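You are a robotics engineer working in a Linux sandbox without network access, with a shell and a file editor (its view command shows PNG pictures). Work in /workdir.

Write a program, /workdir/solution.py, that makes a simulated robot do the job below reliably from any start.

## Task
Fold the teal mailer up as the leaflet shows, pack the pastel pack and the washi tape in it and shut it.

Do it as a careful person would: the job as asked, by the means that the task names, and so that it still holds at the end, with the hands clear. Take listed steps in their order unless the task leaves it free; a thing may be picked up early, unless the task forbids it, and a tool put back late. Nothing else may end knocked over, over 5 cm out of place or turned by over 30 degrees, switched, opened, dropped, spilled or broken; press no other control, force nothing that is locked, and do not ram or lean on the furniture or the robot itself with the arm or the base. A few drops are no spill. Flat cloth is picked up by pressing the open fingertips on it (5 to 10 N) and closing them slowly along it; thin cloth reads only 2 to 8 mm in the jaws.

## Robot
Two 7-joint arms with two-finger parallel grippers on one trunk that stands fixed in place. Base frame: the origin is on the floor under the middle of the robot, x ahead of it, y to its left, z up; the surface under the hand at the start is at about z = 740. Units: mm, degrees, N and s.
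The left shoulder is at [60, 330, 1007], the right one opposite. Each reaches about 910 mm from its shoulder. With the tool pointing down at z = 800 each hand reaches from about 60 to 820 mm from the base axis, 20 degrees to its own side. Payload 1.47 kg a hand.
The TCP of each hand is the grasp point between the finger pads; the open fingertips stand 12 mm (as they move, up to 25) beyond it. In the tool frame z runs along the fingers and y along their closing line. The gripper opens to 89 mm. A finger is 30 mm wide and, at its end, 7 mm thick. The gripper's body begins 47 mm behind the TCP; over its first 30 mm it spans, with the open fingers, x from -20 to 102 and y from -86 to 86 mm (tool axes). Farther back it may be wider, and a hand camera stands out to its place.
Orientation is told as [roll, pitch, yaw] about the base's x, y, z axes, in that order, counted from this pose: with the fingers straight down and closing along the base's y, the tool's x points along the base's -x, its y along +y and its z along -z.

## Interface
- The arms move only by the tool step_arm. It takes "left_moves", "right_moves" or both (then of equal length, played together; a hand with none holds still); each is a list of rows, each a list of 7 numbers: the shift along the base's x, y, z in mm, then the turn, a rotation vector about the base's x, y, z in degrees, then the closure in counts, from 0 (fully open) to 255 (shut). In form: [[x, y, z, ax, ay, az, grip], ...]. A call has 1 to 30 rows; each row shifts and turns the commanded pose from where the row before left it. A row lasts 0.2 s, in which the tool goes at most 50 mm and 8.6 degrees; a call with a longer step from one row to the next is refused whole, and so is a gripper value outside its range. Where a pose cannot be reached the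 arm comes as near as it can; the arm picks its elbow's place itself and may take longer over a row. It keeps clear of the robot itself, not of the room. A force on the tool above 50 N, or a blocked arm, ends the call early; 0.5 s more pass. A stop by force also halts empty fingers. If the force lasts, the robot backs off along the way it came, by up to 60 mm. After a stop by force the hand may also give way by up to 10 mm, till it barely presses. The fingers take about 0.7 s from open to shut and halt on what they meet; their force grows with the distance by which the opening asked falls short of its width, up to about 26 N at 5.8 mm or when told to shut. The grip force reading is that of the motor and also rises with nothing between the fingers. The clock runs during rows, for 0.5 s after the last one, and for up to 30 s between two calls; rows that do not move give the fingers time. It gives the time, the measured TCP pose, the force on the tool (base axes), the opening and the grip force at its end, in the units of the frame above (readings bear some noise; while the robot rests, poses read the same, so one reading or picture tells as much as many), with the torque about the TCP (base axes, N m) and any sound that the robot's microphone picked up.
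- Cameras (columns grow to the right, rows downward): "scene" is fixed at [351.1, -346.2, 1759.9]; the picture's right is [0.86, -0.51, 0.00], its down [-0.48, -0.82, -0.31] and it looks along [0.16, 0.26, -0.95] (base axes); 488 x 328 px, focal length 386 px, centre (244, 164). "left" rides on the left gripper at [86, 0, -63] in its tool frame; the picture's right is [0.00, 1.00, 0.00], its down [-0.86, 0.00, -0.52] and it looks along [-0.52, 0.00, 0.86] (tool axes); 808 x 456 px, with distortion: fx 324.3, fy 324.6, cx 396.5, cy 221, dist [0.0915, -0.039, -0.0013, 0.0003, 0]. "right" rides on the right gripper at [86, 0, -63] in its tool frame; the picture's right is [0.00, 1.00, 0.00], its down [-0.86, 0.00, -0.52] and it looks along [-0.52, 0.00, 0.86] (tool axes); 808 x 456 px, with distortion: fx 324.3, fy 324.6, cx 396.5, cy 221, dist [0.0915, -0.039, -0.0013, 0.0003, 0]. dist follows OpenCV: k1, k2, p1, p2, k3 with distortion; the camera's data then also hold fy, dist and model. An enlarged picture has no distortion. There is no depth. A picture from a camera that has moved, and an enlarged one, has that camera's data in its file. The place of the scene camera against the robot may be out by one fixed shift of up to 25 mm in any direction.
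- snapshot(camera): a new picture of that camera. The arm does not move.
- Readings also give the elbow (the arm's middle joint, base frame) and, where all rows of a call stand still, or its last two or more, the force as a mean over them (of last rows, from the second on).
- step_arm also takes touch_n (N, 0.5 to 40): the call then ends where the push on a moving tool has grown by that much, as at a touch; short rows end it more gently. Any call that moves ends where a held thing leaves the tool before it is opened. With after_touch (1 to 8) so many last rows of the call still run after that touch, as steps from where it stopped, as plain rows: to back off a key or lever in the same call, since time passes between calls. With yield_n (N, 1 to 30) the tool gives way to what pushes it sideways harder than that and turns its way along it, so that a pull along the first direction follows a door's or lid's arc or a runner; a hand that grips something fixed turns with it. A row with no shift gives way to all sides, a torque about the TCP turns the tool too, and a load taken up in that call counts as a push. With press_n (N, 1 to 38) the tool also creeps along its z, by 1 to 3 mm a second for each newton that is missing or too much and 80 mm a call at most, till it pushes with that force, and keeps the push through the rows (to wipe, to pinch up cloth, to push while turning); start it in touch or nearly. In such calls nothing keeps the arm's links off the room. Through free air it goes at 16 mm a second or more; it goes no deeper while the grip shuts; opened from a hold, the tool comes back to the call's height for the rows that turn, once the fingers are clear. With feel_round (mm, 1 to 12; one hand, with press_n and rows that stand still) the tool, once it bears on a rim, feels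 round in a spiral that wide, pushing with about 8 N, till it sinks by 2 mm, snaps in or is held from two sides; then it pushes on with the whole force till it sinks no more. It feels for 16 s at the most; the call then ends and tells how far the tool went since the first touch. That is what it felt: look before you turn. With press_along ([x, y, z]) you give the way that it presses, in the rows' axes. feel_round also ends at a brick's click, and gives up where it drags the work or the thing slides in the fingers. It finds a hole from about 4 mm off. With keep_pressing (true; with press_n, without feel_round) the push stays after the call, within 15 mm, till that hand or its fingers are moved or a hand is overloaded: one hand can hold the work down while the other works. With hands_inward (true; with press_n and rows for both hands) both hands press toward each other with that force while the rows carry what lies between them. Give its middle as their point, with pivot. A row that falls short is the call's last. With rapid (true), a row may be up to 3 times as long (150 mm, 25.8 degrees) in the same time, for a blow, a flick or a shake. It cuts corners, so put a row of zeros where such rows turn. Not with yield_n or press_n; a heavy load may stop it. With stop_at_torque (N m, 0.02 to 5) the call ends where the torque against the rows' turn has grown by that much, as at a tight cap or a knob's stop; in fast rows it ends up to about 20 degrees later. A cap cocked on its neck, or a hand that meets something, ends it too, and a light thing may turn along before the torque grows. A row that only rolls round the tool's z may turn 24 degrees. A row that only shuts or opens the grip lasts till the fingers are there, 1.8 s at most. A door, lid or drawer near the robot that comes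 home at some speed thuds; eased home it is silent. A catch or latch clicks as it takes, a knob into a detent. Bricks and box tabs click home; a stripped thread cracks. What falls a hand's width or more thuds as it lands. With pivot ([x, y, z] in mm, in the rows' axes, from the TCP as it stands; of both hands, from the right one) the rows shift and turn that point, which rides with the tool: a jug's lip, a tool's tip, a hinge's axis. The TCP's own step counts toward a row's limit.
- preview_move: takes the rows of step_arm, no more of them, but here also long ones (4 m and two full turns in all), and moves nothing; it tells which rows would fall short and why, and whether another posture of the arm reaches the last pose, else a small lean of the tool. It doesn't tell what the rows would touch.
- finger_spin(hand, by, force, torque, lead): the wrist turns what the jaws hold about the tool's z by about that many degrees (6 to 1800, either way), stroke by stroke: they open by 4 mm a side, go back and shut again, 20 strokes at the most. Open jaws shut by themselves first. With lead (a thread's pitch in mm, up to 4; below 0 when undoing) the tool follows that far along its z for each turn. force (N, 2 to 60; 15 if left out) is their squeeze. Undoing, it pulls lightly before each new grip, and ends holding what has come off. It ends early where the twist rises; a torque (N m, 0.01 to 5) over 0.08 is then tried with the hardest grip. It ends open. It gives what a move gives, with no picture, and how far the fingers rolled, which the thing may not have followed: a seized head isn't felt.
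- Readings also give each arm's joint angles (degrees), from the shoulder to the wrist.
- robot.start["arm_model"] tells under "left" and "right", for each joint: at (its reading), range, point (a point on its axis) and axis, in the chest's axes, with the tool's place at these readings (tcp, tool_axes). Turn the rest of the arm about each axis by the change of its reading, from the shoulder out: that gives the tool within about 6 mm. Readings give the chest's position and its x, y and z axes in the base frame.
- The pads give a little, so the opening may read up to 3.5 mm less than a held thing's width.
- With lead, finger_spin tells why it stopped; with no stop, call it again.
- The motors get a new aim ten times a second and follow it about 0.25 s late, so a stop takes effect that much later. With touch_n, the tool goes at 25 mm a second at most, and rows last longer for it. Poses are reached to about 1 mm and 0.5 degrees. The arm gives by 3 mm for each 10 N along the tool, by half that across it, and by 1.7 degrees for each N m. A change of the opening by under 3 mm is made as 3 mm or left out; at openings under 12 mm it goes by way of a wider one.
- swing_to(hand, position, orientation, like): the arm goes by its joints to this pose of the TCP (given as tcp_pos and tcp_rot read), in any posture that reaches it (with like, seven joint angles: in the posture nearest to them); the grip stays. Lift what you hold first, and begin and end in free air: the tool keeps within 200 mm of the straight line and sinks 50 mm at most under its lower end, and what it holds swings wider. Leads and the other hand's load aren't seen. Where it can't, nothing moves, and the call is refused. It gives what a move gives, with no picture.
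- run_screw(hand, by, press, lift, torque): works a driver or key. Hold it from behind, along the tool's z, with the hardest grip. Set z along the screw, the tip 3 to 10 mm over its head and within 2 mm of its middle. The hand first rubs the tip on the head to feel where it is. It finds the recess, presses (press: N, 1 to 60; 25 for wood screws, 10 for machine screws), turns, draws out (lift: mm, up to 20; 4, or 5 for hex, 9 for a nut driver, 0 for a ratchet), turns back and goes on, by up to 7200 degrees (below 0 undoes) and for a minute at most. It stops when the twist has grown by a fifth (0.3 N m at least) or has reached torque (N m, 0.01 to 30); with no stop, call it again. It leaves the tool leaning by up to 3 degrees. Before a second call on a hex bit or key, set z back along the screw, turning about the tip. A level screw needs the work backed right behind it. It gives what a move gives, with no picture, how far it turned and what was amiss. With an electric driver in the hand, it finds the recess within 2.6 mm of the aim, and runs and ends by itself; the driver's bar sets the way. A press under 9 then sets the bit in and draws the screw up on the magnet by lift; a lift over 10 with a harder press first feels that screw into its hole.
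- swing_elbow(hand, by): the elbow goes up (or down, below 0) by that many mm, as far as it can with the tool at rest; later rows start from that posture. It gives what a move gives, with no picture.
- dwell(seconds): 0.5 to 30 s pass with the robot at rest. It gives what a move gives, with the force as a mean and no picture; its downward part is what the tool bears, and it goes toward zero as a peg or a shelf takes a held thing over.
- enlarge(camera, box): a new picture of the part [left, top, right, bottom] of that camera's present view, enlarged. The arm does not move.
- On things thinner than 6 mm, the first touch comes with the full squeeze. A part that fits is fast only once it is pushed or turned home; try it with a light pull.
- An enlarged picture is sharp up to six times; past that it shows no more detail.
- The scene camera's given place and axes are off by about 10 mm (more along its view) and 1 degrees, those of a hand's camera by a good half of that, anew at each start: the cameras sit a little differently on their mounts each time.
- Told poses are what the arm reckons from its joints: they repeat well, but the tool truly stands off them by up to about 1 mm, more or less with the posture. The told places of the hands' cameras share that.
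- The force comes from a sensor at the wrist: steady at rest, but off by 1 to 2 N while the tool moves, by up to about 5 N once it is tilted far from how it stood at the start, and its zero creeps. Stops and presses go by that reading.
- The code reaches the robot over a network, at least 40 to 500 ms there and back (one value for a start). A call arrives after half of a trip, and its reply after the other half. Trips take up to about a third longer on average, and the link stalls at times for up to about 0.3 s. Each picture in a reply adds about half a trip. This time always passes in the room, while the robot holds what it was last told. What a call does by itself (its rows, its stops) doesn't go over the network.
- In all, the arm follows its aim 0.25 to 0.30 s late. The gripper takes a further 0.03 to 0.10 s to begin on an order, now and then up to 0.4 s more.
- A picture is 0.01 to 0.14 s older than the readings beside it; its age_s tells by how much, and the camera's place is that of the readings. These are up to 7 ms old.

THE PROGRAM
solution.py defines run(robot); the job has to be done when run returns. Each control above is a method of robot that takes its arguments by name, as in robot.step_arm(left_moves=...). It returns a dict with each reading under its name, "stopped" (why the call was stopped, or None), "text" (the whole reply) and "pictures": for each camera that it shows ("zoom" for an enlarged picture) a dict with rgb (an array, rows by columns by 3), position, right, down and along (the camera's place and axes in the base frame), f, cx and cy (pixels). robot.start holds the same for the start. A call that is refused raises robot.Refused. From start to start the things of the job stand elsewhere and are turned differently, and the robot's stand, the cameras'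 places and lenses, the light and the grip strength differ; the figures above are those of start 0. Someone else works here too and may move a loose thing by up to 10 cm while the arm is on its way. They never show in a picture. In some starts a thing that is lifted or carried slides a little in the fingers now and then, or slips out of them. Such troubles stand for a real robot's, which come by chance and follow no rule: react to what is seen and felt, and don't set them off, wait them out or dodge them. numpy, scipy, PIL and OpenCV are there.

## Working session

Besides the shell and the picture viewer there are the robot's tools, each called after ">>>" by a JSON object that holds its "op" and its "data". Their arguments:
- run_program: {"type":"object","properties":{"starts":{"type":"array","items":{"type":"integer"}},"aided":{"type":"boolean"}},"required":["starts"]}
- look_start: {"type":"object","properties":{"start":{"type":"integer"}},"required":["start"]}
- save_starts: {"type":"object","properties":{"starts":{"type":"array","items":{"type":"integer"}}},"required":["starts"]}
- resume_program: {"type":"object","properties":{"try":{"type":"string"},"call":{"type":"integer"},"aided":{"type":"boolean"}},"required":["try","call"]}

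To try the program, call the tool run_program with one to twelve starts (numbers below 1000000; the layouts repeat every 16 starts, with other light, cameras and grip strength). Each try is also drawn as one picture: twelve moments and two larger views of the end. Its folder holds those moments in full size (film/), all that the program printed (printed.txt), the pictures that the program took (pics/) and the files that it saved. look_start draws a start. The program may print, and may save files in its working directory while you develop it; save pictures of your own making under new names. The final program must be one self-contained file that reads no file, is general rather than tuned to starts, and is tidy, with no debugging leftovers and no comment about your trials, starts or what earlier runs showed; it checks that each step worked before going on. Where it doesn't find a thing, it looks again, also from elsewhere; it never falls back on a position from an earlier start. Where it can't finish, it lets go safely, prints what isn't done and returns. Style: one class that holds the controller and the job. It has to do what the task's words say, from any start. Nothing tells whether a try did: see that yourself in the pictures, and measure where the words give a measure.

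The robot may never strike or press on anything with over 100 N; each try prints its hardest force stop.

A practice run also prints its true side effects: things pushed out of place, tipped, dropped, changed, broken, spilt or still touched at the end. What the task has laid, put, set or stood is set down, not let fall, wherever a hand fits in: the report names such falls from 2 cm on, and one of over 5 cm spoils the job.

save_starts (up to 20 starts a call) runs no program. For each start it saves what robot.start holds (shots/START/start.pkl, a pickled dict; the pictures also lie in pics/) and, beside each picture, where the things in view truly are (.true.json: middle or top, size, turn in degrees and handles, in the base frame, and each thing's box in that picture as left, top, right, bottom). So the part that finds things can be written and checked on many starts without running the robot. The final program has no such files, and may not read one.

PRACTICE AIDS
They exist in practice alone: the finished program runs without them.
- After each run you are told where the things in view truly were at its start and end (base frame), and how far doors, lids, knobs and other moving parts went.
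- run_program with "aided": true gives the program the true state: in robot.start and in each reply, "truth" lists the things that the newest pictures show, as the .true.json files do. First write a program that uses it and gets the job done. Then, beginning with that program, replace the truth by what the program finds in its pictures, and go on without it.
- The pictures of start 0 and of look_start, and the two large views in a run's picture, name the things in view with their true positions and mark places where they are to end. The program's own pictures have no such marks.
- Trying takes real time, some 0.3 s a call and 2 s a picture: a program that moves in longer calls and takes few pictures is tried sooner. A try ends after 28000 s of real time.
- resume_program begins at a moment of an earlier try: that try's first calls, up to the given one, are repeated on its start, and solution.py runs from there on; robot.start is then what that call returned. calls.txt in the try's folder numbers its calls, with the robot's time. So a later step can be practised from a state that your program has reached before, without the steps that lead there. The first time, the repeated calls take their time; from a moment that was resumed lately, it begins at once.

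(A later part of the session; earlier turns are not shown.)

>>> {"op": "run_program", "data": {"starts": [37,40,45,48,49,51,55,57], "aided": true}}

```text
start 37: the program ran to its end; ended at 242 s after 125 calls; force stops 0; side effects: none; picture: runs/056_start37/film.png
truly, at the start (base frame, mm): teal mailer middle [448.0, 30.0, 741.0], turned -101.0 degrees; pastel pack middle [507.0, 359.0, 749.0], turned -175.0 degrees; teal mailer inside top [452.0, 30.0, 743.0], turned -101.0 degrees; washi tape middle [466.0, -290.0, 749.0], turned -58.0 degrees; teal mailer right wall top middle [417.0, -131.0, 741.0], turned to 0.0 degrees (shut 90.0, open 0.0); teal mailer right outer wall middle [424.0, -97.0, 741.0], turned to 0.0 degrees (shut 90.0, open 0.0); teal mailer right inner wall middle [411.0, -165.0, 741.0], turned to 0.0 degrees (shut 90.0, open 0.0); teal mailer right back ear middle [515.0, -107.0, 741.0], turned to 0.0 degrees (shut 90.0, open 0.0); teal mailer right front ear middle [335.0, -72.0, 741.0], turned to -0.0 degrees (shut 90.0, open 0.0); teal mailer right lid wing middle [609.0, -113.0, 741.0], turned to 0.0 degrees (shut 90.0, open 0.0); teal mailer back wall middle [540.0, 13.0, 741.0], turned to -0.0 degrees (shut 90.0, open 0.0); teal mailer left inner wall middle [486.0, 226.0, 741.0], turned to 0.0 degrees (shut 90.0, open 0.0); teal mailer left wall top middle [480.0, 192.0, 741.0], turned to 0.0 degrees (shut 90.0, open 0.0); teal mailer left outer wall middle [473.0, 158.0, 741.0], turned to 0.0 degrees (shut 90.0, open 0.0); teal mailer front wall middle [357.0, 48.0, 741.0], turned to 0.0 degrees (shut 90.0, open 0.0); teal mailer left front ear middle [381.0, 168.0, 741.0], turned to -0.0 degrees (shut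 90.0, open 0.0)
truly, at the end (base frame, mm): teal mailer middle [483.0, -43.0, 741.0], turned -91.0 degrees; pastel pack middle [507.0, 359.0, 749.0], turned -175.0 degrees; teal mailer inside top [487.0, -43.0, 743.0], turned -91.0 degrees; washi tape middle [470.0, -339.0, 749.0], turned -57.0 degrees; teal mailer right lid wing middle [586.0, -155.0, 858.0], turned to 0.1 degrees (shut 90.0, open 0.0); teal mailer right front ear middle [435.0, -139.0, 780.0], turned to 87.2 degrees (shut 90.0, open 0.0); teal mailer right inner wall middle [481.0, -243.0, 743.0], turned to 0.0 degrees (shut 90.0, open 0.0); teal mailer tuck flap middle [617.0, -45.0, 939.0], turned to -0.0 degrees (shut 90.0, open 0.0); teal mailer right back ear middle [528.0, -142.0, 779.0], turned to 83.1 degrees (shut 90.0, open 0.0); teal mailer left wall top middle [485.0, 95.0, 794.0], turned to 39.8 degrees (shut 90.0, open 0.0); teal mailer right wall top middle [482.0, -208.0, 742.0], turned to 0.0 degrees (shut 90.0, open 0.0); teal mailer left inner wall middle [485.0, 66.0, 807.0], turned to 70.3 degrees (shut 90.0, open 0.0); teal mailer left lid wing middle [589.0, 66.0, 858.0], turned to -1.1 degrees (shut 90.0, open 0.0); teal mailer right outer wall middle [482.0, -173.0, 742.0], turned to 0.7 degrees (shut 90.0, open 0.0); teal mailer lid middle [587.0, -45.0, 857.0], turned to -1.0 degrees (shut 90.0, open 0.0); teal mailer left front ear middle [438.0, 53.0, 780.0], turned to 88.5 degrees (shut 90.0, open 0.0)
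truly, parts that move: teal mailer right wall top turns from 90 (shut) to 0 (open) degrees: 0 at the start, 0 to 0 on the way, 0 at the end; teal mailer right outer wall turns from 90 (shut) to 0 (open) degrees: 0 at the start, -0.9 to 1.2 on the way, 0.7 at the end; teal mailer right inner wall turns from 90 (shut) to 0 (open) degrees: 0 at the start, 0 to 0 on the way, 0 at the end; teal mailer right back ear turns from 90 (shut) to 0 (open) degrees: 0 at the start, 0 to 150.4 on the way, 83.1 at the end; teal mailer right front ear turns from 90 (shut) to 0 (open) degrees: -0 at the start, -0 to 156.3 on the way, 87.2 at the end; teal mailer right lid wing turns from 90 (shut) to 0 (open) degrees: 0 at the start, 0 to 0.1 on the way, 0.1 at the end; teal mailer back wall turns from 90 (shut) to 0 (open) degrees: -0 at the start, -0 to 131.5 on the way, 70.6 at the end; teal mailer left inner wall turns from 90 (shut) to 0 (open) degrees: 0 at the start, 0 to 118.7 on the way, 70.3 at the end
Stopped, as an inner wall's tabs do not click home. Not done: fold the box, pack the things, fold the lid's flaps, shut the lid.

start 40: the program ran to its end; ended at 316 s after 139 calls; force stops 0; side effects: none; picture: runs/056_start40/film.png
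truly, at the start (base frame, mm): teal mailer middle [581.0, -122.0, 741.0], turned 50.0 degrees; pastel pack middle [481.0, 243.0, 749.0], turned 53.0 degrees; teal mailer inside top [578.0, -120.0, 743.0], turned 50.0 degrees; washi tape middle [487.0, -418.0, 749.0], turned -66.0 degrees; teal mailer left inner wall middle [455.0, -276.0, 741.0], turned to 0.0 degrees (shut 90.0, open 0.0); teal mailer left wall top middle [476.0, -250.0, 741.0], turned to 0.0 degrees (shut 90.0, open 0.0); teal mailer left back ear middle [433.0, -158.0, 741.0], turned to 0.0 degrees (shut 90.0, open 0.0); teal mailer left outer wall middle [499.0, -223.0, 741.0], turned to 0.0 degrees (shut 90.0, open 0.0); teal mailer tuck flap middle [372.0, 51.0, 741.0], turned to -0.0 degrees (shut 90.0, open 0.0); teal mailer lid middle [439.0, -5.0, 741.0], turned to 0.0 degrees (shut 90.0, open 0.0); teal mailer left lid wing middle [368.0, -89.0, 741.0], turned to 0.0 degrees (shut 90.0, open 0.0); teal mailer right lid wing middle [509.0, 81.0, 741.0], turned to 0.0 degrees (shut 90.0, open 0.0); teal mailer left front ear middle [574.0, -275.0, 741.0], turned to -0.0 degrees (shut 90.0, open 0.0); teal mailer back wall middle [510.0, -63.0, 741.0], turned to -0.0 degrees (shut 90.0, open 0.0); teal mailer right back ear middle [589.0, 30.0, 741.0], turned to 0.0 degrees (shut 90.0, open 0.0); teal mailer front wall middle [653.0, -182.0, 741.0], turned to 0.0 degrees (shut 90.0, open 0.0)
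truly, at the end (base frame, mm): teal mailer middle [483.0, -44.0, 741.0], turned -91.0 degrees; pastel pack middle [680.0, 249.0, 749.0], turned 49.0 degrees; teal mailer inside top [487.0, -44.0, 743.0], turned -91.0 degrees; washi tape middle [487.0, -418.0, 749.0], turned -66.0 degrees; teal mailer right lid wing middle [584.0, -156.0, 858.0], turned to -0.4 degrees (shut 90.0, open 0.0); teal mailer right front ear middle [435.0, -139.0, 779.0], turned to 88.0 degrees (shut 90.0, open 0.0); teal mailer tuck flap middle [616.0, -47.0, 940.0], turned to -0.0 degrees (shut 90.0, open 0.0); teal mailer right inner wall middle [479.0, -243.0, 743.0], turned to -0.0 degrees (shut 90.0, open 0.0); teal mailer right back ear middle [527.0, -141.0, 779.0], turned to 87.5 degrees (shut 90.0, open 0.0); teal mailer left wall top middle [486.0, 94.0, 794.0], turned to 38.8 degrees (shut 90.0, open 0.0); teal mailer right wall top middle [480.0, -209.0, 742.0], turned to 0.0 degrees (shut 90.0, open 0.0); teal mailer left inner wall middle [485.0, 65.0, 808.0], turned to 70.2 degrees (shut 90.0, open 0.0); teal mailer left lid wing middle [588.0, 64.0, 858.0], turned to 0.0 degrees (shut 90.0, open 0.0); teal mailer right outer wall middle [481.0, -174.0, 742.0], turned to 0.7 degrees (shut 90.0, open 0.0); teal mailer lid middle [586.0, -46.0, 857.0], turned to -0.8 degrees (shut 90.0, open 0.0); teal mailer left front ear middle [439.0, 52.0, 779.0], turned to 89.8 degrees (shut 90.0, open 0.0)
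truly, parts that move: teal mailer left inner wall turns from 90 (shut) to 0 (open) degrees: 0 at the start, 0 to 118.7 on the way, 70.2 at the end; teal mailer left wall top turns from 90 (shut) to 0 (open) degrees: 0 at the start, 0 to 74.2 on the way, 38.8 at the end; teal mailer left back ear turns from 90 (shut) to 0 (open) degrees: 0 at the start, 0 to 150.1 on the way, 86.5 at the end; teal mailer left outer wall turns from 90 (shut) to 0 (open) degrees: 0 at the start, -1.3 to 90.5 on the way, 50.7 at the end; teal mailer tuck flap turns from 90 (shut) to 0 (open) degrees: -0 at the start, -0 to -0 on the way, -0 at the end; teal mailer lid turns from 90 (shut) to 0 (open) degrees: 0 at the start, -6.2 to 0.7 on the way, -0.8 at the end; teal mailer left lid wing turns from 90 (shut) to 0 (open) degrees: 0 at the start, 0 to 0.3 on the way, 0 at the end; teal mailer right lid wing turns from 90 (shut) to 0 (open) degrees: 0 at the start, -0.4 to 0.1 on the way, -0.4 at the end
Stopped, as an inner wall's tabs do not click home. Not done: fold the box, pack the things, fold the lid's flaps, shut the lid.

start 45: the program ran to its end; ended at 495 s after 236 calls; force stops 0; side effects: none; picture: runs/056_start45/film.png
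truly, at the start (base frame, mm): teal mailer middle [629.0, 188.0, 741.0], turned 157.0 degrees; pastel pack middle [502.0, 441.0, 749.0], turned 43.0 degrees; teal mailer inside top [628.0, 184.0, 743.0], turned 157.0 degrees; washi tape middle [518.0, -233.0, 749.0], turned -112.0 degrees; teal mailer tuck flap middle [523.0, -63.0, 741.0], turned to -0.0 degrees (shut 90.0, open 0.0); teal mailer lid middle [557.0, 18.0, 741.0], turned to 0.0 degrees (shut 90.0, open 0.0); teal mailer left lid wing middle [658.0, -26.0, 741.0], turned to 0.0 degrees (shut 90.0, open 0.0); teal mailer right lid wing middle [455.0, 60.0, 741.0], turned to 0.0 degrees (shut 90.0, open 0.0); teal mailer back wall middle [593.0, 102.0, 741.0], turned to -0.0 degrees (shut 90.0, open 0.0); teal mailer right front ear middle [552.0, 320.0, 741.0], turned to -0.0 degrees (shut 90.0, open 0.0); teal mailer right inner wall middle [446.0, 266.0, 741.0], turned to 0.0 degrees (shut 90.0, open 0.0); teal mailer left back ear middle [706.0, 55.0, 741.0], turned to 0.0 degrees (shut 90.0, open 0.0); teal mailer right wall top middle [477.0, 252.0, 741.0], turned to 0.0 degrees (shut 90.0, open 0.0); teal mailer right back ear middle [481.0, 151.0, 741.0], turned to 0.0 degrees (shut 90.0, open 0.0); teal mailer right outer wall middle [510.0, 239.0, 741.0], turned to 0.0 degrees (shut 90.0, open 0.0); teal mailer front wall middle [665.0, 273.0, 741.0], turned to 0.0 degrees (shut 90.0, open 0.0)
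truly, at the end (base frame, mm): teal mailer middle [484.0, -38.0, 741.0], turned -91.0 degrees; pastel pack middle [492.0, 7.0, 752.0], turned -97.0 degrees; teal mailer inside top [488.0, -38.0, 743.0], turned -91.0 degrees; washi tape middle [472.0, -58.0, 752.0], turned -82.0 degrees; teal mailer left wall top middle [486.0, 57.0, 805.0], turned to 88.5 degrees (shut 90.0, open 0.0); teal mailer left lid wing middle [487.0, 49.0, 779.0], turned to 89.1 degrees (shut 90.0, open 0.0); teal mailer left outer wall middle [486.0, 60.0, 773.0], turned to 89.6 degrees (shut 90.0, open 0.0); teal mailer left inner wall middle [486.0, 53.0, 774.0], turned to 90.8 degrees (shut 90.0, open 0.0); teal mailer right wall top middle [482.0, -133.0, 805.0], turned to 86.4 degrees (shut 90.0, open 0.0); teal mailer front wall middle [422.0, -37.0, 773.0], turned to 89.3 degrees (shut 90.0, open 0.0); teal mailer tuck flap middle [425.0, -37.0, 772.0], turned to 88.1 degrees (shut 90.0, open 0.0); teal mailer lid middle [485.0, -38.0, 802.0], turned to 91.5 degrees (shut 90.0, open 0.0); teal mailer right outer wall middle [482.0, -137.0, 773.0], turned to 89.6 degrees (shut 90.0, open 0.0); teal mailer right lid wing middle [483.0, -125.0, 779.0], turned to 90.9 degrees (shut 90.0, open 0.0); teal mailer right inner wall middle [482.0, -130.0, 774.0], turned to 92.9 degrees (shut 90.0, open 0.0); teal mailer back wall middle [545.0, -39.0, 773.0], turned to 90.7 degrees (shut 90.0, open 0.0)
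truly, parts that move: teal mailer tuck flap turns from 90 (shut) to 0 (open) degrees: -0 at the start, -0 to 132.3 on the way, 88.1 at the end; teal mailer lid turns from 90 (shut) to 0 (open) degrees: 0 at the start, -5 to 91.5 on the way, 91.5 at the end; teal mailer left lid wing turns from 90 (shut) to 0 (open) degrees: 0 at the start, -0.4 to 152.4 on the way, 89.1 at the end; teal mailer right lid wing turns from 90 (shut) to 0 (open) degrees: 0 at the start, -0.1 to 158.9 on the way, 90.9 at the end; teal mailer back wall turns from 90 (shut) to 0 (open) degrees: -0 at the start, -0 to 127.1 on the way, 90.7 at the end; teal mailer right front ear turns from 90 (shut) to 0 (open) degrees: -0 at the start, -0 to 154.7 on the way, 89.5 at the end; teal mailer right inner wall turns from 90 (shut) to 0 (open) degrees: 0 at the start, 0 to 110.8 on the way, 92.9 at the end; teal mailer left back ear turns from 90 (shut) to 0 (open) degrees: 0 at the start, 0 to 145.9 on the way, 89.5 at the end
The mailer is folded, packed and shut.

start 48: the program ran to its end; ended at 438 s after 203 calls; force stops 0; side effects: none; picture: runs/056_start48/film.png
truly, at the start (base frame, mm): teal mailer middle [539.0, 27.0, 741.0], turned -146.0 degrees; pastel pack middle [450.0, 292.0, 749.0], turned 127.0 degrees; teal mailer inside top [541.0, 24.0, 743.0], turned -146.0 degrees; washi tape middle [521.0, -371.0, 749.0], turned -74.0 degrees; teal mailer front wall middle [487.0, 103.0, 741.0], turned to 0.0 degrees (shut 90.0, open 0.0); teal mailer right front ear middle [386.0, 34.0, 741.0], turned to -0.0 degrees (shut 90.0, open 0.0); teal mailer right back ear middle [489.0, -118.0, 741.0], turned to 0.0 degrees (shut 90.0, open 0.0); teal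 mailer left front ear middle [588.0, 172.0, 741.0], turned to -0.0 degrees (shut 90.0, open 0.0); teal mailer right inner wall middle [374.0, -85.0, 741.0], turned to 0.0 degrees (shut 90.0, open 0.0); teal mailer right lid wing middle [552.0, -189.0, 741.0], turned to 0.0 degrees (shut 90.0, open 0.0); teal mailer right wall top middle [403.0, -66.0, 741.0], turned to 0.0 degrees (shut 90.0, open 0.0); teal mailer right outer wall middle [431.0, -46.0, 741.0], turned to 0.0 degrees (shut 90.0, open 0.0); teal mailer left outer wall middle [646.0, 100.0, 741.0], turned to 0.0 degrees (shut 90.0, open 0.0); teal mailer back wall middle [591.0, -50.0, 741.0], turned to -0.0 degrees (shut 90.0, open 0.0); teal mailer left wall top middle [675.0, 120.0, 741.0], turned to 0.0 degrees (shut 90.0, open 0.0); teal mailer lid middle [643.0, -126.0, 741.0], turned to 0.0 degrees (shut 90.0, open 0.0)
truly, at the end (base frame, mm): teal mailer middle [485.0, -48.0, 741.0], turned -91.0 degrees; pastel pack middle [488.0, 3.0, 752.0], turned 85.0 degrees; teal mailer inside top [489.0, -48.0, 743.0], turned -91.0 degrees; washi tape middle [476.0, -65.0, 752.0], turned -45.0 degrees; teal mailer left wall top middle [485.0, 47.0, 805.0], turned to 87.1 degrees (shut 90.0, open 0.0); teal mailer left lid wing middle [486.0, 39.0, 779.0], turned to 89.1 degrees (shut 90.0, open 0.0); teal mailer left outer wall middle [486.0, 51.0, 773.0], turned to 89.6 degrees (shut 90.0, open 0.0); teal mailer left inner wall middle [485.0, 43.0, 774.0], turned to 92.2 degrees (shut 90.0, open 0.0); teal mailer right wall top middle [484.0, -143.0, 805.0], turned to 87.9 degrees (shut 90.0, open 0.0); teal mailer front wall middle [423.0, -47.0, 773.0], turned to 89.4 degrees (shut 90.0, open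 0.0); teal mailer tuck flap middle [426.0, -47.0, 772.0], turned to 88.1 degrees (shut 90.0, open 0.0); teal mailer lid middle [485.0, -48.0, 802.0], turned to 91.5 degrees (shut 90.0, open 0.0); teal mailer right outer wall middle [484.0, -146.0, 773.0], turned to 89.6 degrees (shut 90.0, open 0.0); teal mailer right lid wing middle [485.0, -134.0, 779.0], turned to 91.7 degrees (shut 90.0, open 0.0); teal mailer right inner wall middle [484.0, -139.0, 774.0], turned to 91.4 degrees (shut 90.0, open 0.0); teal mailer back wall middle [546.0, -49.0, 773.0], turned to 90.7 degrees (shut 90.0, open 0.0)
truly, parts that move: teal mailer front wall turns from 90 (shut) to 0 (open) degrees: 0 at the start, -32.3 to 121.7 on the way, 89.4 at the end; teal mailer right front ear turns from 90 (shut) to 0 (open) degrees: -0 at the start, -0 to 155.2 on the way, 89.5 at the end; teal mailer right back ear turns from 90 (shut) to 0 (open) degrees: 0 at the start, -0.2 to 154 on the way, 89.5 at the end; teal mailer left front ear turns from 90 (shut) to 0 (open) degrees: -0 at the start, -0 to 155.8 on the way, 89.5 at the end; teal mailer right inner wall turns from 90 (shut) to 0 (open) degrees: 0 at the start, 0 to 108.4 on the way, 91.4 at the end; teal mailer right lid wing turns from 90 (shut) to 0 (open) degrees: 0 at the start, -0.1 to 160.1 on the way, 91.7 at the end; teal mailer right wall top turns from 90 (shut) to 0 (open) degrees: 0 at the start, 0 to 99.5 on the way, 87.9 at the end; teal mailer right outer wall turns from 90 (shut) to 0 (open) degrees: 0 at the start, -0.4 to 90.4 on the way, 89.6 at the end
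The mailer is folded, packed and shut.

start 49: the program ran to its end; ended at 454 s after 218 calls; force stops 0; side effects: none; picture: runs/056_start49/film.png
truly, at the start (base frame, mm): teal mailer middle [590.0, 5.0, 741.0], turned -155.0 degrees; pastel pack middle [549.0, 251.0, 749.0], turned -122.0 degrees; teal mailer inside top [592.0, 1.0, 743.0], turned -155.0 degrees; washi tape middle [471.0, -342.0, 749.0], turned -107.0 degrees; teal mailer right inner wall middle [410.0, -80.0, 741.0], turned to 0.0 degrees (shut 90.0, open 0.0); teal mailer right back ear middle [518.0, -131.0, 741.0], turned to 0.0 degrees (shut 90.0, open 0.0); teal mailer right wall top middle [441.0, -66.0, 741.0], turned to 0.0 degrees (shut 90.0, open 0.0); teal mailer right outer wall middle [472.0, -51.0, 741.0], turned to 0.0 degrees (shut 90.0, open 0.0); teal mailer right lid wing middle [569.0, -210.0, 741.0], turned to 0.0 degrees (shut 90.0, open 0.0); teal mailer right front ear middle [440.0, 35.0, 741.0], turned to -0.0 degrees (shut 90.0, open 0.0); teal mailer front wall middle [550.0, 88.0, 741.0], turned to 0.0 degrees (shut 90.0, open 0.0); teal mailer back wall middle [630.0, -80.0, 741.0], turned to -0.0 degrees (shut 90.0, open 0.0); teal mailer lid middle [669.0, -162.0, 741.0], turned to 0.0 degrees (shut 90.0, open 0.0); teal mailer left front ear middle [661.0, 140.0, 741.0], turned to -0.0 degrees (shut 90.0, open 0.0); teal mailer tuck flap middle [706.0, -242.0, 741.0], turned to -0.0 degrees (shut 90.0, open 0.0); teal mailer left outer wall middle [708.0, 60.0, 741.0], turned to 0.0 degrees (shut 90.0, open 0.0)
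truly, at the end (base frame, mm): teal mailer middle [482.0, -47.0, 741.0], turned -91.0 degrees; pastel pack middle [485.0, 7.0, 752.0], turned 86.0 degrees; teal mailer inside top [486.0, -47.0, 743.0], turned -91.0 degrees; washi tape middle [473.0, -64.0, 752.0], turned -78.0 degrees; teal mailer left wall top middle [483.0, 49.0, 805.0], turned to 86.7 degrees (shut 90.0, open 0.0); teal mailer left lid wing middle [483.0, 41.0, 779.0], turned to 89.1 degrees (shut 90.0, open 0.0); teal mailer left outer wall middle [483.0, 52.0, 773.0], turned to 89.6 degrees (shut 90.0, open 0.0); teal mailer left inner wall middle [483.0, 45.0, 774.0], turned to 92.7 degrees (shut 90.0, open 0.0); teal mailer right wall top middle [480.0, -142.0, 804.0], turned to 91.3 degrees (shut 90.0, open 0.0); teal mailer front wall middle [420.0, -46.0, 773.0], turned to 89.3 degrees (shut 90.0, open 0.0); teal mailer tuck flap middle [423.0, -46.0, 772.0], turned to 88.1 degrees (shut 90.0, open 0.0); teal mailer lid middle [482.0, -47.0, 802.0], turned to 91.5 degrees (shut 90.0, open 0.0); teal mailer right outer wall middle [480.0, -145.0, 773.0], turned to 89.6 degrees (shut 90.0, open 0.0); teal mailer right lid wing middle [481.0, -134.0, 779.0], turned to 89.8 degrees (shut 90.0, open 0.0); teal mailer right inner wall middle [480.0, -138.0, 773.0], turned to 88.0 degrees (shut 90.0, open 0.0); teal mailer back wall middle [543.0, -47.0, 773.0], turned to 90.7 degrees (shut 90.0, open 0.0)
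truly, parts that move: teal mailer right inner wall turns from 90 (shut) to 0 (open) degrees: 0 at the start, 0 to 109.5 on the way, 88 at the end; teal mailer right back ear turns from 90 (shut) to 0 (open) degrees: 0 at the start, 0 to 148.7 on the way, 89.5 at the end; teal mailer right wall top turns from 90 (shut) to 0 (open) degrees: 0 at the start, 0 to 99.4 on the way, 91.3 at the end; teal mailer right outer wall turns from 90 (shut) to 0 (open) degrees: 0 at the start, -0.8 to 90.4 on the way, 89.6 at the end; teal mailer right lid wing turns from 90 (shut) to 0 (open) degrees: 0 at the start, -0.1 to 156.7 on the way, 89.8 at the end; teal mailer right front ear turns from 90 (shut) to 0 (open) degrees: -0 at the start, -0 to 155.1 on the way, 89.5 at the end; teal mailer front wall turns from 90 (shut) to 0 (open) degrees: 0 at the start, -30.1 to 120.8 on the way, 89.3 at the end; teal mailer back wall turns from 90 (shut) to 0 (open) degrees: -0 at the start, -0 to 126.9 on the way, 90.7 at the end
The mailer is folded, packed and shut.

start 51: the program ran to its end; ended at 335 s after 134 calls; force stops 1, the hardest at 50 N; side effects: none; picture: runs/056_start51/film.png
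truly, at the start (base frame, mm): teal mailer middle [610.0, 40.0, 741.0], turned 162.0 degrees; pastel pack middle [549.0, 288.0, 749.0], turned -2.0 degrees; teal mailer inside top [609.0, 37.0, 743.0], turned 162.0 degrees; washi tape middle [521.0, -327.0, 749.0], turned -58.0 degrees; teal mailer left lid wing middle [657.0, -170.0, 741.0], turned to 0.0 degrees (shut 90.0, open 0.0); teal mailer tuck flap middle [525.0, -218.0, 741.0], turned to -0.0 degrees (shut 90.0, open 0.0); teal mailer lid middle [552.0, -135.0, 741.0], turned to 0.0 degrees (shut 90.0, open 0.0); teal mailer right inner wall middle [421.0, 103.0, 741.0], turned to 0.0 degrees (shut 90.0, open 0.0); teal mailer right wall top middle [453.0, 92.0, 741.0], turned to 0.0 degrees (shut 90.0, open 0.0); teal mailer right front ear middle [522.0, 166.0, 741.0], turned to -0.0 degrees (shut 90.0, open 0.0); teal mailer right outer wall middle [487.0, 81.0, 741.0], turned to 0.0 degrees (shut 90.0, open 0.0); teal mailer left back ear middle [698.0, -85.0, 741.0], turned to 0.0 degrees (shut 90.0, open 0.0); teal mailer back wall middle [581.0, -48.0, 741.0], turned to -0.0 degrees (shut 90.0, open 0.0); teal mailer right lid wing middle [447.0, -101.0, 741.0], turned to 0.0 degrees (shut 90.0, open 0.0); teal mailer right back ear middle [465.0, -8.0, 741.0], turned to 0.0 degrees (shut 90.0, open 0.0); teal mailer front wall middle [639.0, 128.0, 741.0], turned to 0.0 degrees (shut 90.0, open 0.0)
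truly, at the end (base frame, mm): teal mailer middle [483.0, -45.0, 741.0], turned -90.0 degrees; pastel pack middle [549.0, 288.0, 749.0], turned -2.0 degrees; teal mailer inside top [487.0, -45.0, 743.0], turned -90.0 degrees; washi tape middle [518.0, -399.0, 749.0], turned -58.0 degrees; teal mailer right lid wing middle [587.0, -156.0, 858.0], turned to 0.1 degrees (shut 90.0, open 0.0); teal mailer right front ear middle [436.0, -140.0, 779.0], turned to 89.7 degrees (shut 90.0, open 0.0); teal mailer tuck flap middle [619.0, -46.0, 939.0], turned to -0.0 degrees (shut 90.0, open 0.0); teal mailer right back ear middle [529.0, -143.0, 779.0], turned to 84.7 degrees (shut 90.0, open 0.0); teal mailer right inner wall middle [482.0, -244.0, 742.0], turned to -0.0 degrees (shut 90.0, open 0.0); teal mailer right wall top middle [482.0, -210.0, 742.0], turned to 0.0 degrees (shut 90.0, open 0.0); teal mailer left wall top middle [484.0, 92.0, 794.0], turned to 41.5 degrees (shut 90.0, open 0.0); teal mailer right outer wall middle [482.0, -175.0, 742.0], turned to 0.5 degrees (shut 90.0, open 0.0); teal mailer left inner wall middle [484.0, 63.0, 809.0], turned to 65.2 degrees (shut 90.0, open 0.0); teal mailer left lid wing middle [588.0, 65.0, 858.0], turned to 0.3 degrees (shut 90.0, open 0.0); teal mailer lid middle [587.0, -46.0, 857.0], turned to -1.3 degrees (shut 90.0, open 0.0); teal mailer left front ear middle [437.0, 51.0, 779.0], turned to 89.0 degrees (shut 90.0, open 0.0)
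truly, parts that move: teal mailer left lid wing turns from 90 (shut) to 0 (open) degrees: 0 at the start, 0 to 0.4 on the way, 0.3 at the end; teal mailer tuck flap turns from 90 (shut) to 0 (open) degrees: -0 at the start, -0 to -0 on the way, -0 at the end; teal mailer lid turns from 90 (shut) to 0 (open) degrees: 0 at the start, -4.1 to 1 on the way, -1.3 at the end; teal mailer right inner wall turns from 90 (shut) to 0 (open) degrees: 0 at the start, 0 to 0 on the way, -0 at the end; teal mailer right wall top turns from 90 (shut) to 0 (open) degrees: 0 at the start, 0 to 0.1 on the way, 0 at the end; teal mailer right front ear turns from 90 (shut) to 0 (open) degrees: -0 at the start, -0 to 155 on the way, 89.7 at the end; teal mailer right outer wall turns from 90 (shut) to 0 (open) degrees: 0 at the start, -0.8 to 1.1 on the way, 0.5 at the end; teal mailer left back ear turns from 90 (shut) to 0 (open) degrees: 0 at the start, 0 to 150.7 on the way, 87.1 at the end
Stopped, as stopped in row 6 (left hand): the force on the tool passed its limit at 50 N (the readings are from after the stop); the commanded pose is now the measured one. Not done: fold the box, pack the things, fold the lid's flaps, shut the lid.

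start 55: the program ran to its end; ended at 565 s after 219 calls; force stops 0; side effects: none; picture: runs/056_start55/film.png
truly, at the start (base frame, mm): teal mailer middle [596.0, 192.0, 741.0], turned -161.0 degrees; pastel pack middle [484.0, 427.0, 749.0], turned -148.0 degrees; teal mailer inside top [597.0, 188.0, 743.0], turned -161.0 degrees; washi tape middle [479.0, -213.0, 749.0], turned -104.0 degrees; teal mailer right lid wing middle [553.0, -20.0, 741.0], turned to 0.0 degrees (shut 90.0, open 0.0); teal mailer right back ear middle [511.0, 65.0, 741.0], turned to 0.0 degrees (shut 90.0, open 0.0); teal mailer right inner wall middle [408.0, 126.0, 741.0], turned to 0.0 degrees (shut 90.0, open 0.0); teal mailer right wall top middle [440.0, 137.0, 741.0], turned to 0.0 degrees (shut 90.0, open 0.0); teal mailer right outer wall middle [473.0, 149.0, 741.0], turned to 0.0 degrees (shut 90.0, open 0.0); teal mailer lid middle [657.0, 18.0, 741.0], turned to 0.0 degrees (shut 90.0, open 0.0); teal mailer tuck flap middle [686.0, -65.0, 741.0], turned to -0.0 degrees (shut 90.0, open 0.0); teal mailer right front ear middle [450.0, 238.0, 741.0], turned to -0.0 degrees (shut 90.0, open 0.0); teal mailer back wall middle [627.0, 104.0, 741.0], turned to -0.0 degrees (shut 90.0, open 0.0); teal mailer front wall middle [565.0, 279.0, 741.0], turned to 0.0 degrees (shut 90.0, open 0.0); teal mailer left front ear middle [681.0, 319.0, 741.0], turned to -0.0 degrees (shut 90.0, open 0.0); teal mailer left lid wing middle [762.0, 53.0, 741.0], turned to 0.0 degrees (shut 90.0, open 0.0)
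truly, at the end (base frame, mm): teal mailer middle [486.0, -47.0, 741.0], turned -91.0 degrees; pastel pack middle [492.0, 5.0, 752.0], turned 80.0 degrees; teal mailer inside top [490.0, -47.0, 743.0], turned -91.0 degrees; washi tape middle [474.0, -65.0, 752.0], turned -76.0 degrees; teal mailer left wall top middle [487.0, 49.0, 805.0], turned to 86.6 degrees (shut 90.0, open 0.0); teal mailer left lid wing middle [488.0, 41.0, 779.0], turned to 89.1 degrees (shut 90.0, open 0.0); teal mailer left outer wall middle [487.0, 52.0, 773.0], turned to 89.6 degrees (shut 90.0, open 0.0); teal mailer left inner wall middle [487.0, 45.0, 774.0], turned to 92.7 degrees (shut 90.0, open 0.0); teal mailer right wall top middle [485.0, -142.0, 804.0], turned to 90.8 degrees (shut 90.0, open 0.0); teal mailer front wall middle [424.0, -46.0, 773.0], turned to 89.3 degrees (shut 90.0, open 0.0); teal mailer tuck flap middle [427.0, -46.0, 772.0], turned to 88.2 degrees (shut 90.0, open 0.0); teal mailer lid middle [487.0, -47.0, 802.0], turned to 91.4 degrees (shut 90.0, open 0.0); teal mailer right outer wall middle [485.0, -145.0, 773.0], turned to 89.6 degrees (shut 90.0, open 0.0); teal mailer right lid wing middle [486.0, -133.0, 779.0], turned to 92.8 degrees (shut 90.0, open 0.0); teal mailer right inner wall middle [485.0, -138.0, 773.0], turned to 88.6 degrees (shut 90.0, open 0.0); teal mailer back wall middle [547.0, -47.0, 773.0], turned to 90.8 degrees (shut 90.0, open 0.0)
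truly, parts that move: teal mailer right lid wing turns from 90 (shut) to 0 (open) degrees: 0 at the start, -0.3 to 160.5 on the way, 92.8 at the end; teal mailer right back ear turns from 90 (shut) to 0 (open) degrees: 0 at the start, 0 to 155.5 on the way, 89.6 at the end; teal mailer right inner wall turns from 90 (shut) to 0 (open) degrees: 0 at the start, 0 to 107.2 on the way, 88.6 at the end; teal mailer right wall top turns from 90 (shut) to 0 (open) degrees: 0 at the start, 0 to 99.4 on the way, 90.8 at the end; teal mailer right outer wall turns from 90 (shut) to 0 (open) degrees: 0 at the start, -0.7 to 90.4 on the way, 89.6 at the end; teal mailer lid turns from 90 (shut) to 0 (open) degrees: 0 at the start, -5.7 to 91.4 on the way, 91.4 at the end; teal mailer tuck flap turns from 90 (shut) to 0 (open) degrees: -0 at the start, -0 to 132.3 on the way, 88.2 at the end; teal mailer right front ear turns from 90 (shut) to 0 (open) degrees: -0 at the start, -0 to 152.6 on the way, 89.5 at the end
The mailer is folded, packed and shut.

start 57: the program ran to its end; ended at 491 s after 241 calls; force stops 0; side effects: none; picture: runs/056_start57/film.png
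truly, at the start (base frame, mm): teal mailer middle [586.0, -42.0, 741.0], turned 48.0 degrees; pastel pack middle [504.0, 323.0, 749.0], turned -48.0 degrees; teal mailer inside top [583.0, -39.0, 743.0], turned 48.0 degrees; washi tape middle [511.0, -305.0, 749.0], turned -73.0 degrees; teal mailer left inner wall middle [453.0, -191.0, 741.0], turned to 0.0 degrees (shut 90.0, open 0.0); teal mailer left wall top middle [476.0, -165.0, 741.0], turned to 0.0 degrees (shut 90.0, open 0.0); teal mailer left outer wall middle [499.0, -139.0, 741.0], turned to 0.0 degrees (shut 90.0, open 0.0); teal mailer left front ear middle [573.0, -194.0, 741.0], turned to -0.0 degrees (shut 90.0, open 0.0); teal mailer left back ear middle [436.0, -72.0, 741.0], turned to 0.0 degrees (shut 90.0, open 0.0); teal mailer front wall middle [655.0, -103.0, 741.0], turned to 0.0 degrees (shut 90.0, open 0.0); teal mailer left lid wing middle [374.0, -1.0, 741.0], turned to 0.0 degrees (shut 90.0, open 0.0); teal mailer tuck flap middle [382.0, 139.0, 741.0], turned to -0.0 degrees (shut 90.0, open 0.0); teal mailer back wall middle [516.0, 20.0, 741.0], turned to -0.0 degrees (shut 90.0, open 0.0); teal mailer lid middle [448.0, 81.0, 741.0], turned to 0.0 degrees (shut 90.0, open 0.0); teal mailer right lid wing middle [520.0, 164.0, 741.0], turned to 0.0 degrees (shut 90.0, open 0.0); teal mailer right back ear middle [598.0, 111.0, 741.0], turned to 0.0 degrees (shut 90.0, open 0.0)
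truly, at the end (base frame, mm): teal mailer middle [481.0, -46.0, 741.0], turned -90.0 degrees; pastel pack middle [488.0, 5.0, 752.0], turned -97.0 degrees; teal mailer inside top [485.0, -46.0, 743.0], turned -90.0 degrees; washi tape middle [470.0, -65.0, 752.0], turned -45.0 degrees; teal mailer left wall top middle [482.0, 49.0, 805.0], turned to 87.6 degrees (shut 90.0, open 0.0); teal mailer left lid wing middle [483.0, 41.0, 779.0], turned to 89.1 degrees (shut 90.0, open 0.0); teal mailer left outer wall middle [482.0, 52.0, 773.0], turned to 89.6 degrees (shut 90.0, open 0.0); teal mailer left inner wall middle [482.0, 45.0, 774.0], turned to 91.7 degrees (shut 90.0, open 0.0); teal mailer right wall top middle [481.0, -142.0, 805.0], turned to 86.3 degrees (shut 90.0, open 0.0); teal mailer front wall middle [420.0, -46.0, 773.0], turned to 89.3 degrees (shut 90.0, open 0.0); teal mailer tuck flap middle [423.0, -46.0, 772.0], turned to 88.1 degrees (shut 90.0, open 0.0); teal mailer lid middle [482.0, -46.0, 802.0], turned to 91.5 degrees (shut 90.0, open 0.0); teal mailer right outer wall middle [481.0, -145.0, 773.0], turned to 89.6 degrees (shut 90.0, open 0.0); teal mailer right lid wing middle [482.0, -133.0, 779.0], turned to 90.6 degrees (shut 90.0, open 0.0); teal mailer right inner wall middle [481.0, -138.0, 774.0], turned to 93.0 degrees (shut 90.0, open 0.0); teal mailer back wall middle [543.0, -47.0, 773.0], turned to 90.7 degrees (shut 90.0, open 0.0)
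truly, parts that move: teal mailer left inner wall turns from 90 (shut) to 0 (open) degrees: 0 at the start, 0 to 106.1 on the way, 91.7 at the end; teal mailer left wall top turns from 90 (shut) to 0 (open) degrees: 0 at the start, 0 to 99.4 on the way, 87.6 at the end; teal mailer left outer wall turns from 90 (shut) to 0 (open) degrees: 0 at the start, -2 to 90.5 on the way, 89.6 at the end; teal mailer left front ear turns from 90 (shut) to 0 (open) degrees: -0 at the start, -0 to 154.2 on the way, 89.5 at the end; teal mailer left back ear turns from 90 (shut) to 0 (open) degrees: 0 at the start, 0 to 153.2 on the way, 89.6 at the end; teal mailer front wall turns from 90 (shut) to 0 (open) degrees: 0 at the start, -31.3 to 120.8 on the way, 89.3 at the end; teal mailer left lid wing turns from 90 (shut) to 0 (open) degrees: 0 at the start, -0.4 to 151.4 on the way, 89.1 at the end; teal mailer tuck flap turns from 90 (shut) to 0 (open) degrees: -0 at the start, -0 to 132.5 on the way, 88.1 at the end
The mailer is folded, packed and shut.
```

```bash
cd /workdir && for r in 37 40 51 48 45; do echo == $r; n=$(grep -n "raise_side" runs/056_start$r/log.txt | head -1 | cut -d: -f1); sed -n "$((n+2)),$((n+27))p" runs/056_start$r/log.txt | grep -v "let_go\|release_front" | awk '{ $2=""; print }' | sed 's/<step:[0-9]*//; s/<fold_box:[0-9]*//' | cut -c1-170 | head -$([ $r = 37 ] && echo 24 || echo 17); done
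```

```text
== 37
89  raise_side:797 R 65,-61,3 F0.5,0.2,1.1 w3.2 q-15,43,27,113 | d1,1,0 fw=90 liw=6 low=13 lwt=7
90  raise_side:798 L 104,0,87 F1.4,-0.4,0.2 w0.0 q130,-110,25,-19 | d2,1,0 lbe=87 liw=4 low=86 lwt=4
91  raise_side:799 L 79,0,86 F4.2,-0.1,1.3 w0.0 q135,-111,22,-17 | d4,2,-1 lbe=94 lfe=94 liw=11 low=90 lwt=29
92  wait:313<raise_side:800 | d4,2,-1
93  raise_side:801 L 190,0,150 F0.2,-0.2,0.0 w0.0 q98,-91,47,-24 | d1,1,0 lfe=88 liw=1 low=48 lwt=13
94  fold_box:695 R 66,-61,3 F-0.0,-0.1,0.3 w2.8 q-12,43,6,128 | d3,2,-1 fw=75
97  gather_ears:805 R 97,7,74 F-0.6,0.4,-0.2 w74.8 q-7,31,41,121 | d3,2,-1
98  gather_ears:807 R 97,7,68 F-0.4,0.1,2.6 w75.2 q-6,31,40,122 | d3,2,-1
99  gather_ears:807 R 98,4,64 F-0.2,0.5,4.9 w61.6 q-6,31,40,122 | d3,2,-1 bw=72
100  gather_ears:807 R 97,2,60 F0.6,0.7,4.5 w41.6 q-6,31,39,122 | d3,2,-1 bw=82 fw=78
101  gather_ears:807 R 97,2,56 F-0.5,-0.1,6.2 w30.4 q-6,31,39,122 | d3,2,-1 bw=88 fw=83
102  gather_ears:807 R 97,3,49 F0.3,-0.4,9.9 w21.2 q-6,30,38,123 | d3,2,-1 bw=91 fw=90 l=-5
103  roll_side:814 L 96,-5,96 F0.8,0.3,-0.4 w60.0 q146,-111,53,-125 R 97,3,48 F-0.4,0.0,8.4 w21.2 q-6,30,37,124 | d3,2,-1 lbe=90 liw=4 low=90 lwt=17
104  roll_side:814 L 43,-5,41 F-0.0,0.0,2.4 w61.2 q162,-122,50,-115 R 97,2,48 F-0.1,0.1,8.0 w21.2 q-5,30,38,124 | d3,2,-1 liw=53 lwt=68
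105  roll_side:816 L 69,-6,16 F-1.9,-0.4,-0.3 w38.4 q167,-121,63,-108 R 97,2,48 F0.0,0.0,7.3 w21.2 q-5,30,38,123 | d3,2,-1 liw=82 lwt=76
106  roll_side:818 L 81,-6,21 F-1.3,-0.3,-1.5 w23.2 q165,-120,63,-109 R 98,3,48 F1.1,-0.4,6.9 w21.2 q-6,30,38,123 | d2,2,-1 liw=98 lwt=74
107  roll_side:822 L 91,-6,25 F1.4,-2.1,-1.1 w9.6 q155,-115,53,-112 R 97,2,48 F0.4,0.6,7.0 w21.2 q-6,30,38,123 | d1,2,-1 liw=116 lwt=64
108  roll_side:824 L 91,-4,17 F6.6,-4.8,18.4 w9.6 q155,-116,52,-111 R 97,2,48 F-0.1,0.3,7.1 w21.2 q-6,30,38,123 | d2,3,-1
109  jaws:310<roll_side:827 L 85,-3,17 F-1.5,-0.8,0.4 w15.6 q155,-116,52,-111 R 97,2,48 F-0.2,-0.1,7.4 w21.2 q-6,30,38,123 | d2,3,-1 liw=110
110  roll_side:822 L 92,-6,25 F2.0,-1.4,-0.2 w9.2 q154,-115,53,-112 R 97,2,48 F0.2,0.1,7.1 w21.2 q-6,30,38,123 | d1,3,-1 liw=117 rbe=84
111  roll_side:824 L 91,-3,18 F8.6,-4.6,19.6 w9.6 q155,-116,53,-111 R 97,2,48 F0.3,0.8,6.6 w21.2 q-6,30,38,123 | d1,3,-1
112  jaws:310<roll_side:827 L 85,-4,17 F-1.3,-0.3,0.7 w16.8 q155,-116,53,-111 R 97,2,48 F0.3,0.4,7.0 w21.2 q-6,30,38,123 | d1,3,-1 liw=111
113  roll_side:822 L 92,-6,25 F2.2,-2.4,-0.2 w9.6 q154,-114,54,-111 R 97,2,48 F0.4,0.3,7.1 w21.2 q-6,30,38,123 | d2,3,-1 liw=119 lwt=61
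114  roll_side:824 L 91,-4,20 F10.2,-5.9,23.5 w9.6 q155,-115,54,-110 R 97,2,48 F0.4,1.2,6.4 w21.2 q-6,30,38,123 | d2,4,-1
== 40
103  raise_side:797 R 64,-61,3 F0.2,0.2,1.4 w3.3 q22,6,28,107 | d-0,1,0 fw=89 liw=7 low=14 lwt=8
104  raise_side:798 L 104,1,87 F-0.4,0.3,-0.3 w0.0 q130,-109,25,-18 | d-0,1,0 liw=4 low=87 lwt=5
105  raise_side:799 L 79,1,86 F2.9,0.3,1.2 w0.0 q136,-111,22,-17 | d2,1,-1 lbe=95 lfe=93 liw=12 low=90 lwt=31
106  wait:313<raise_side:800 | d2,1,-1
107  raise_side:801 L 189,0,150 F-1.6,-0.2,-0.1 w0.0 q98,-91,46,-23 | d-0,0,0 lfe=90 liw=1 low=49 lwt=14
108  fold_box:695 R 65,-61,3 F-0.3,0.2,0.6 w2.7 q25,5,6,131 | d2,2,-1 fw=74
111  gather_ears:805 R 95,6,73 F-0.6,-0.2,0.3 w74.7 q28,-4,41,113 | d2,2,-1
112  gather_ears:807 R 95,7,67 F-0.1,-0.5,3.1 w75.3 q28,-4,40,113 | d2,2,-1
113  gather_ears:807 R 95,4,64 F-0.4,0.2,5.1 w62.7 q28,-4,39,113 | d2,2,-1 bw=71
114  gather_ears:807 R 96,1,59 F-0.4,0.0,4.5 w43.2 q28,-4,39,114 | d2,2,-1 bw=82 fw=77
115  gather_ears:807 R 95,2,56 F0.1,-0.6,6.9 w33.3 q28,-4,38,113 | d2,2,-1 bw=87 fw=82
116  gather_ears:807 R 95,3,51 F-0.5,-0.7,10.3 w24.0 q29,-4,37,114 | d2,2,-1 bw=91 fw=88 l=-6
117  roll_side:814 L 96,-5,96 F1.1,0.2,-0.2 w60.0 q146,-111,53,-125 R 95,3,50 F-0.5,-1.3,10.1 w24.0 q29,-4,37,114 | d2,2,-1 lbe=90 liw=4 low=90 lwt=19
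118  roll_side:814 L 43,-5,42 F0.2,0.4,2.5 w60.9 q162,-121,50,-115 R 94,3,50 F-0.7,-1.3,9.7 w24.0 q29,-4,37,114 | d2,2,-1 liw=51 lwt=67
119  roll_side:816 L 68,-5,17 F-1.8,0.7,-0.2 w40.5 q166,-121,63,-108 R 94,2,49 F-0.7,-0.8,9.0 w24.0 q29,-4,37,114 | d2,2,-1 liw=82 low=88 lwt=74
120  roll_side:818 L 81,-5,22 F-0.6,-0.5,-1.1 w23.1 q165,-120,63,-109 R 95,3,49 F-0.1,-0.9,8.9 w24.0 q28,-4,37,114 | d2,2,-1 liw=99 lwt=72
121  roll_side:822 L 90,-6,25 F-1.1,-1.2,-1.1 w9.6 q155,-115,53,-112 R 94,2,49 F-1.1,-0.6,8.1 w24.0 q29,-4,37,114 | d2,2,-1 liw=115 low=90 lwt=65
== 51
106  raise_side:797 R 64,-60,3 F1.2,-0.3,1.2 w3.2 q-9,38,28,112 | d-2,2,-1 fw=89 liw=7 low=14 lwt=8
107  raise_side:798 L 104,0,87 F0.8,0.0,0.1 w0.0 q130,-110,25,-19 | d-2,1,0 liw=4 low=88 lwt=4
108  raise_side:799 L 80,-1,86 F4.1,-0.1,1.2 w0.0 q135,-111,22,-17 | d-0,1,-1 lbe=95 lfe=94 liw=12 low=91 lwt=33
109  wait:313<raise_side:800 | d-0,1,-1
110  raise_side:801 L 190,-0,151 F0.0,-0.6,-0.3 w0.0 q97,-90,46,-23 | d-2,1,0 lfe=91 liw=1 low=49 lwt=16
111  fold_box:695 R 64,-61,3 F0.7,-0.4,-0.5 w2.9 q-7,37,6,129 | d-1,1,-1 fw=75
114  gather_ears:805 R 96,6,75 F0.5,-0.2,0.3 w74.8 q-4,29,41,121 | d-1,2,-1
115  gather_ears:807 R 96,6,68 F0.6,-0.6,2.5 w75.1 q-4,28,40,121 | d-1,2,-1
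116  gather_ears:807 R 97,3,65 F0.3,-0.8,4.1 w60.0 q-4,28,39,121 | d-1,2,-1 bw=71
117  gather_ears:807 R 97,1,60 F0.6,-0.4,5.4 w46.1 q-4,28,39,121 | d-1,2,-1 bw=79 fw=77
118  gather_ears:807 R 96,1,56 F0.9,-0.6,5.3 w34.5 q-4,28,39,122 | d-1,2,-1 bw=86 fw=83
119  gather_ears:807 R 96,2,49 F1.0,-1.2,8.5 w22.3 q-3,28,37,122 | d-1,2,-1 bw=91 fw=92 l=-4
120  roll_side:814 L 96,-6,97 F1.2,0.2,0.3 w60.0 q146,-111,52,-126 R 96,2,48 F0.7,-1.7,7.6 w22.3 q-3,28,37,122 | d-1,2,-1 lbe=90 liw=4 low=90 lwt=21
121  roll_side:814 L 44,-7,42 F0.3,0.2,2.5 w60.9 q162,-122,49,-116 R 95,1,49 F1.0,-1.6,8.1 w22.3 q-3,28,38,122 | d-1,1,-1 liw=50 lwt=68
122  roll_side:816 L 69,-6,18 F-0.7,-0.0,1.1 w40.0 q167,-121,63,-109 R 95,2,49 F0.3,-1.3,7.6 w22.3 q-3,28,38,122 | d-1,1,-1 liw=75 lwt=79
123  roll_side:818 L 82,-6,22 F-0.9,-1.2,-0.3 w24.4 q165,-120,63,-110 R 96,2,49 F1.1,-0.8,8.0 w22.3 q-3,28,38,122 | d-1,2,-1 liw=91
124  roll_side:822 L 92,-6,25 F1.7,-1.7,-0.6 w9.6 q155,-116,53,-112 R 96,2,48 F1.2,-1.0,7.3 w22.3 q-3,28,37,122 | d-0,2,-1 liw=112 lwt=68 rbe=87 rfe=92
== 48
75  raise_side:797 R 64,-61,3 F0.5,-0.0,1.2 w3.1 q0,29,28,109 | d1,1,0 fw=90 liw=6 low=13 lwt=7
76  raise_side:798 L 104,0,87 F0.9,1.3,-0.1 w0.0 q131,-110,25,-20 | d1,1,0 lbe=87 liw=4 low=86 lwt=5
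77  raise_side:799 L 80,1,86 F3.9,1.4,0.8 w0.0 q136,-111,22,-17 | d2,2,-1 lbe=94 lfe=92 liw=12 low=90 lwt=29
78  wait:313<raise_side:800 | d2,2,-1
79  raise_side:801 L 191,-0,150 F-0.2,1.4,0.2 w0.0 q99,-92,47,-24 | d0,1,0 lfe=89 liw=1 low=48 lwt=13
80  fold_box:695 R 65,-61,3 F-0.1,0.6,0.2 w2.7 q1,29,6,128 | d2,2,-1 fw=75
83  gather_ears:805 R 96,6,74 F-0.1,-0.2,0.1 w74.9 q3,21,41,118 | d2,2,-1
84  gather_ears:807 R 96,6,68 F0.2,-0.8,2.8 w75.3 q3,21,40,119 | d2,2,-1
85  gather_ears:807 R 96,3,65 F0.2,-0.0,4.5 w60.1 q3,21,40,119 | d2,2,-1 bw=71
86  gather_ears:807 R 95,1,60 F0.0,0.0,5.3 w46.0 q3,21,40,119 | d2,2,-1 bw=80 fw=75
87  gather_ears:807 R 96,2,55 F0.6,-0.2,5.5 w33.1 q3,20,39,119 | d2,2,-1 bw=86 fw=82
88  gather_ears:807 R 95,3,50 F-0.0,-0.8,9.5 w24.6 q3,20,38,120 | d2,2,-1 bw=90 fw=89 l=-6
89  roll_side:814 L 97,-5,95 F1.2,1.2,0.4 w60.1 q148,-112,53,-125 R 95,3,49 F-0.0,-1.0,8.5 w24.6 q3,20,38,120 | d2,2,-1 lbe=90 liw=4 low=90 lwt=18
90  roll_side:814 L 43,-5,42 F0.2,1.2,2.9 w60.8 q164,-123,50,-116 R 95,2,49 F-0.3,-1.1,8.0 w24.6 q3,20,38,120 | d2,2,-1 liw=17 lwt=99
91  roll_side:816 L 68,-5,16 F-2.4,0.8,-0.3 w40.6 q168,-121,63,-108 R 95,2,48 F-0.1,-1.0,7.9 w24.6 q3,20,38,120 | d2,2,-1 liw=57
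92  roll_side:818 L 81,-5,22 F-2.8,0.5,0.6 w27.3 q166,-120,63,-109 R 96,2,48 F-0.0,-0.7,7.6 w24.6 q3,20,38,120 | d0,2,-1 liw=82 lwt=84 rbe=85
93  roll_side:822 L 92,-6,24 F2.5,-0.3,-0.6 w9.8 q156,-116,53,-112 R 96,2,48 F0.3,-0.4,6.7 w24.6 q3,20,38,120 | d-1,2,-1 liw=110 lwt=70 rfe=86
== 45
107  raise_side:797 R 64,-61,3 F1.0,1.8,0.1 w3.2 q-22,50,27,115 | d1,1,-1 fw=88 liw=6 low=13 lwt=7
108  raise_side:798 L 103,0,86 F1.3,0.2,-0.3 w0.0 q130,-110,25,-19 | d2,1,0 lbe=88 liw=4 low=87 lwt=5
109  raise_side:799 L 79,1,85 F4.0,0.1,1.9 w0.0 q135,-111,22,-17 | d3,1,-1 lbe=95 lfe=93 liw=11 low=90 lwt=32
110  wait:313<raise_side:800 | d3,1,-1
111  raise_side:801 L 189,0,150 F0.4,0.2,-0.1 w0.0 q98,-92,46,-24 | d1,-0,0 lfe=89 liw=1 low=48 lwt=15
112  fold_box:695 R 65,-61,3 F0.9,0.9,-0.4 w2.8 q-19,50,6,130 | d3,1,-1 fw=74
115  gather_ears:805 R 97,6,74 F-0.3,0.3,-0.1 w74.8 q-13,38,42,123 | d3,1,-1
116  gather_ears:807 R 96,7,68 F-0.2,-0.1,2.7 w75.6 q-13,37,40,124 | d3,1,-1
117  gather_ears:807 R 96,4,65 F0.0,0.7,4.5 w60.3 q-12,37,40,124 | d3,1,-1 bw=70 fw=71
118  gather_ears:807 R 96,1,60 F0.4,0.7,4.8 w43.3 q-12,37,40,124 | d3,1,-1 bw=80 fw=78
119  gather_ears:807 R 96,2,55 F-0.1,0.4,5.2 w33.6 q-12,37,39,125 | d3,1,-1 bw=85 fw=84
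120  gather_ears:807 R 96,3,49 F0.5,0.2,8.6 w24.8 q-14,39,38,126 | d3,1,-1 bw=90 fw=90 l=-5
121  roll_side:814 L 96,-5,95 F1.1,0.4,0.6 w60.1 q146,-111,53,-125 R 96,2,48 F0.4,-0.3,7.9 w24.8 q-14,39,38,126 | d3,1,-1 lbe=90 low=90 lwt=19
122  roll_side:814 L 43,-5,41 F0.1,1.3,3.2 w60.8 q162,-122,50,-115 R 95,2,48 F-0.4,-0.2,7.8 w24.8 q-14,39,38,126 | d3,1,-1 liw=17 lwt=99
123  roll_side:816 L 68,-5,16 F-2.2,1.4,0.1 w40.7 q166,-121,63,-108 R 95,2,48 F-0.5,0.3,7.1 w24.8 q-14,39,38,126 | d3,1,-1 liw=57
124  roll_side:818 L 81,-6,21 F-3.6,0.5,0.9 w26.7 q165,-120,63,-109 R 95,2,48 F-0.3,-0.1,7.0 w25.2 q-14,39,38,126 | d-0,1,-1 liw=84 lwt=82
125  roll_side:822 L 92,-6,24 F-0.2,-0.4,-1.1 w9.7 q155,-115,53,-111 R 96,2,47 F0.2,0.2,6.3 w25.2 q-14,39,38,126 | d1,1,-1 liw=111 lwt=69
```

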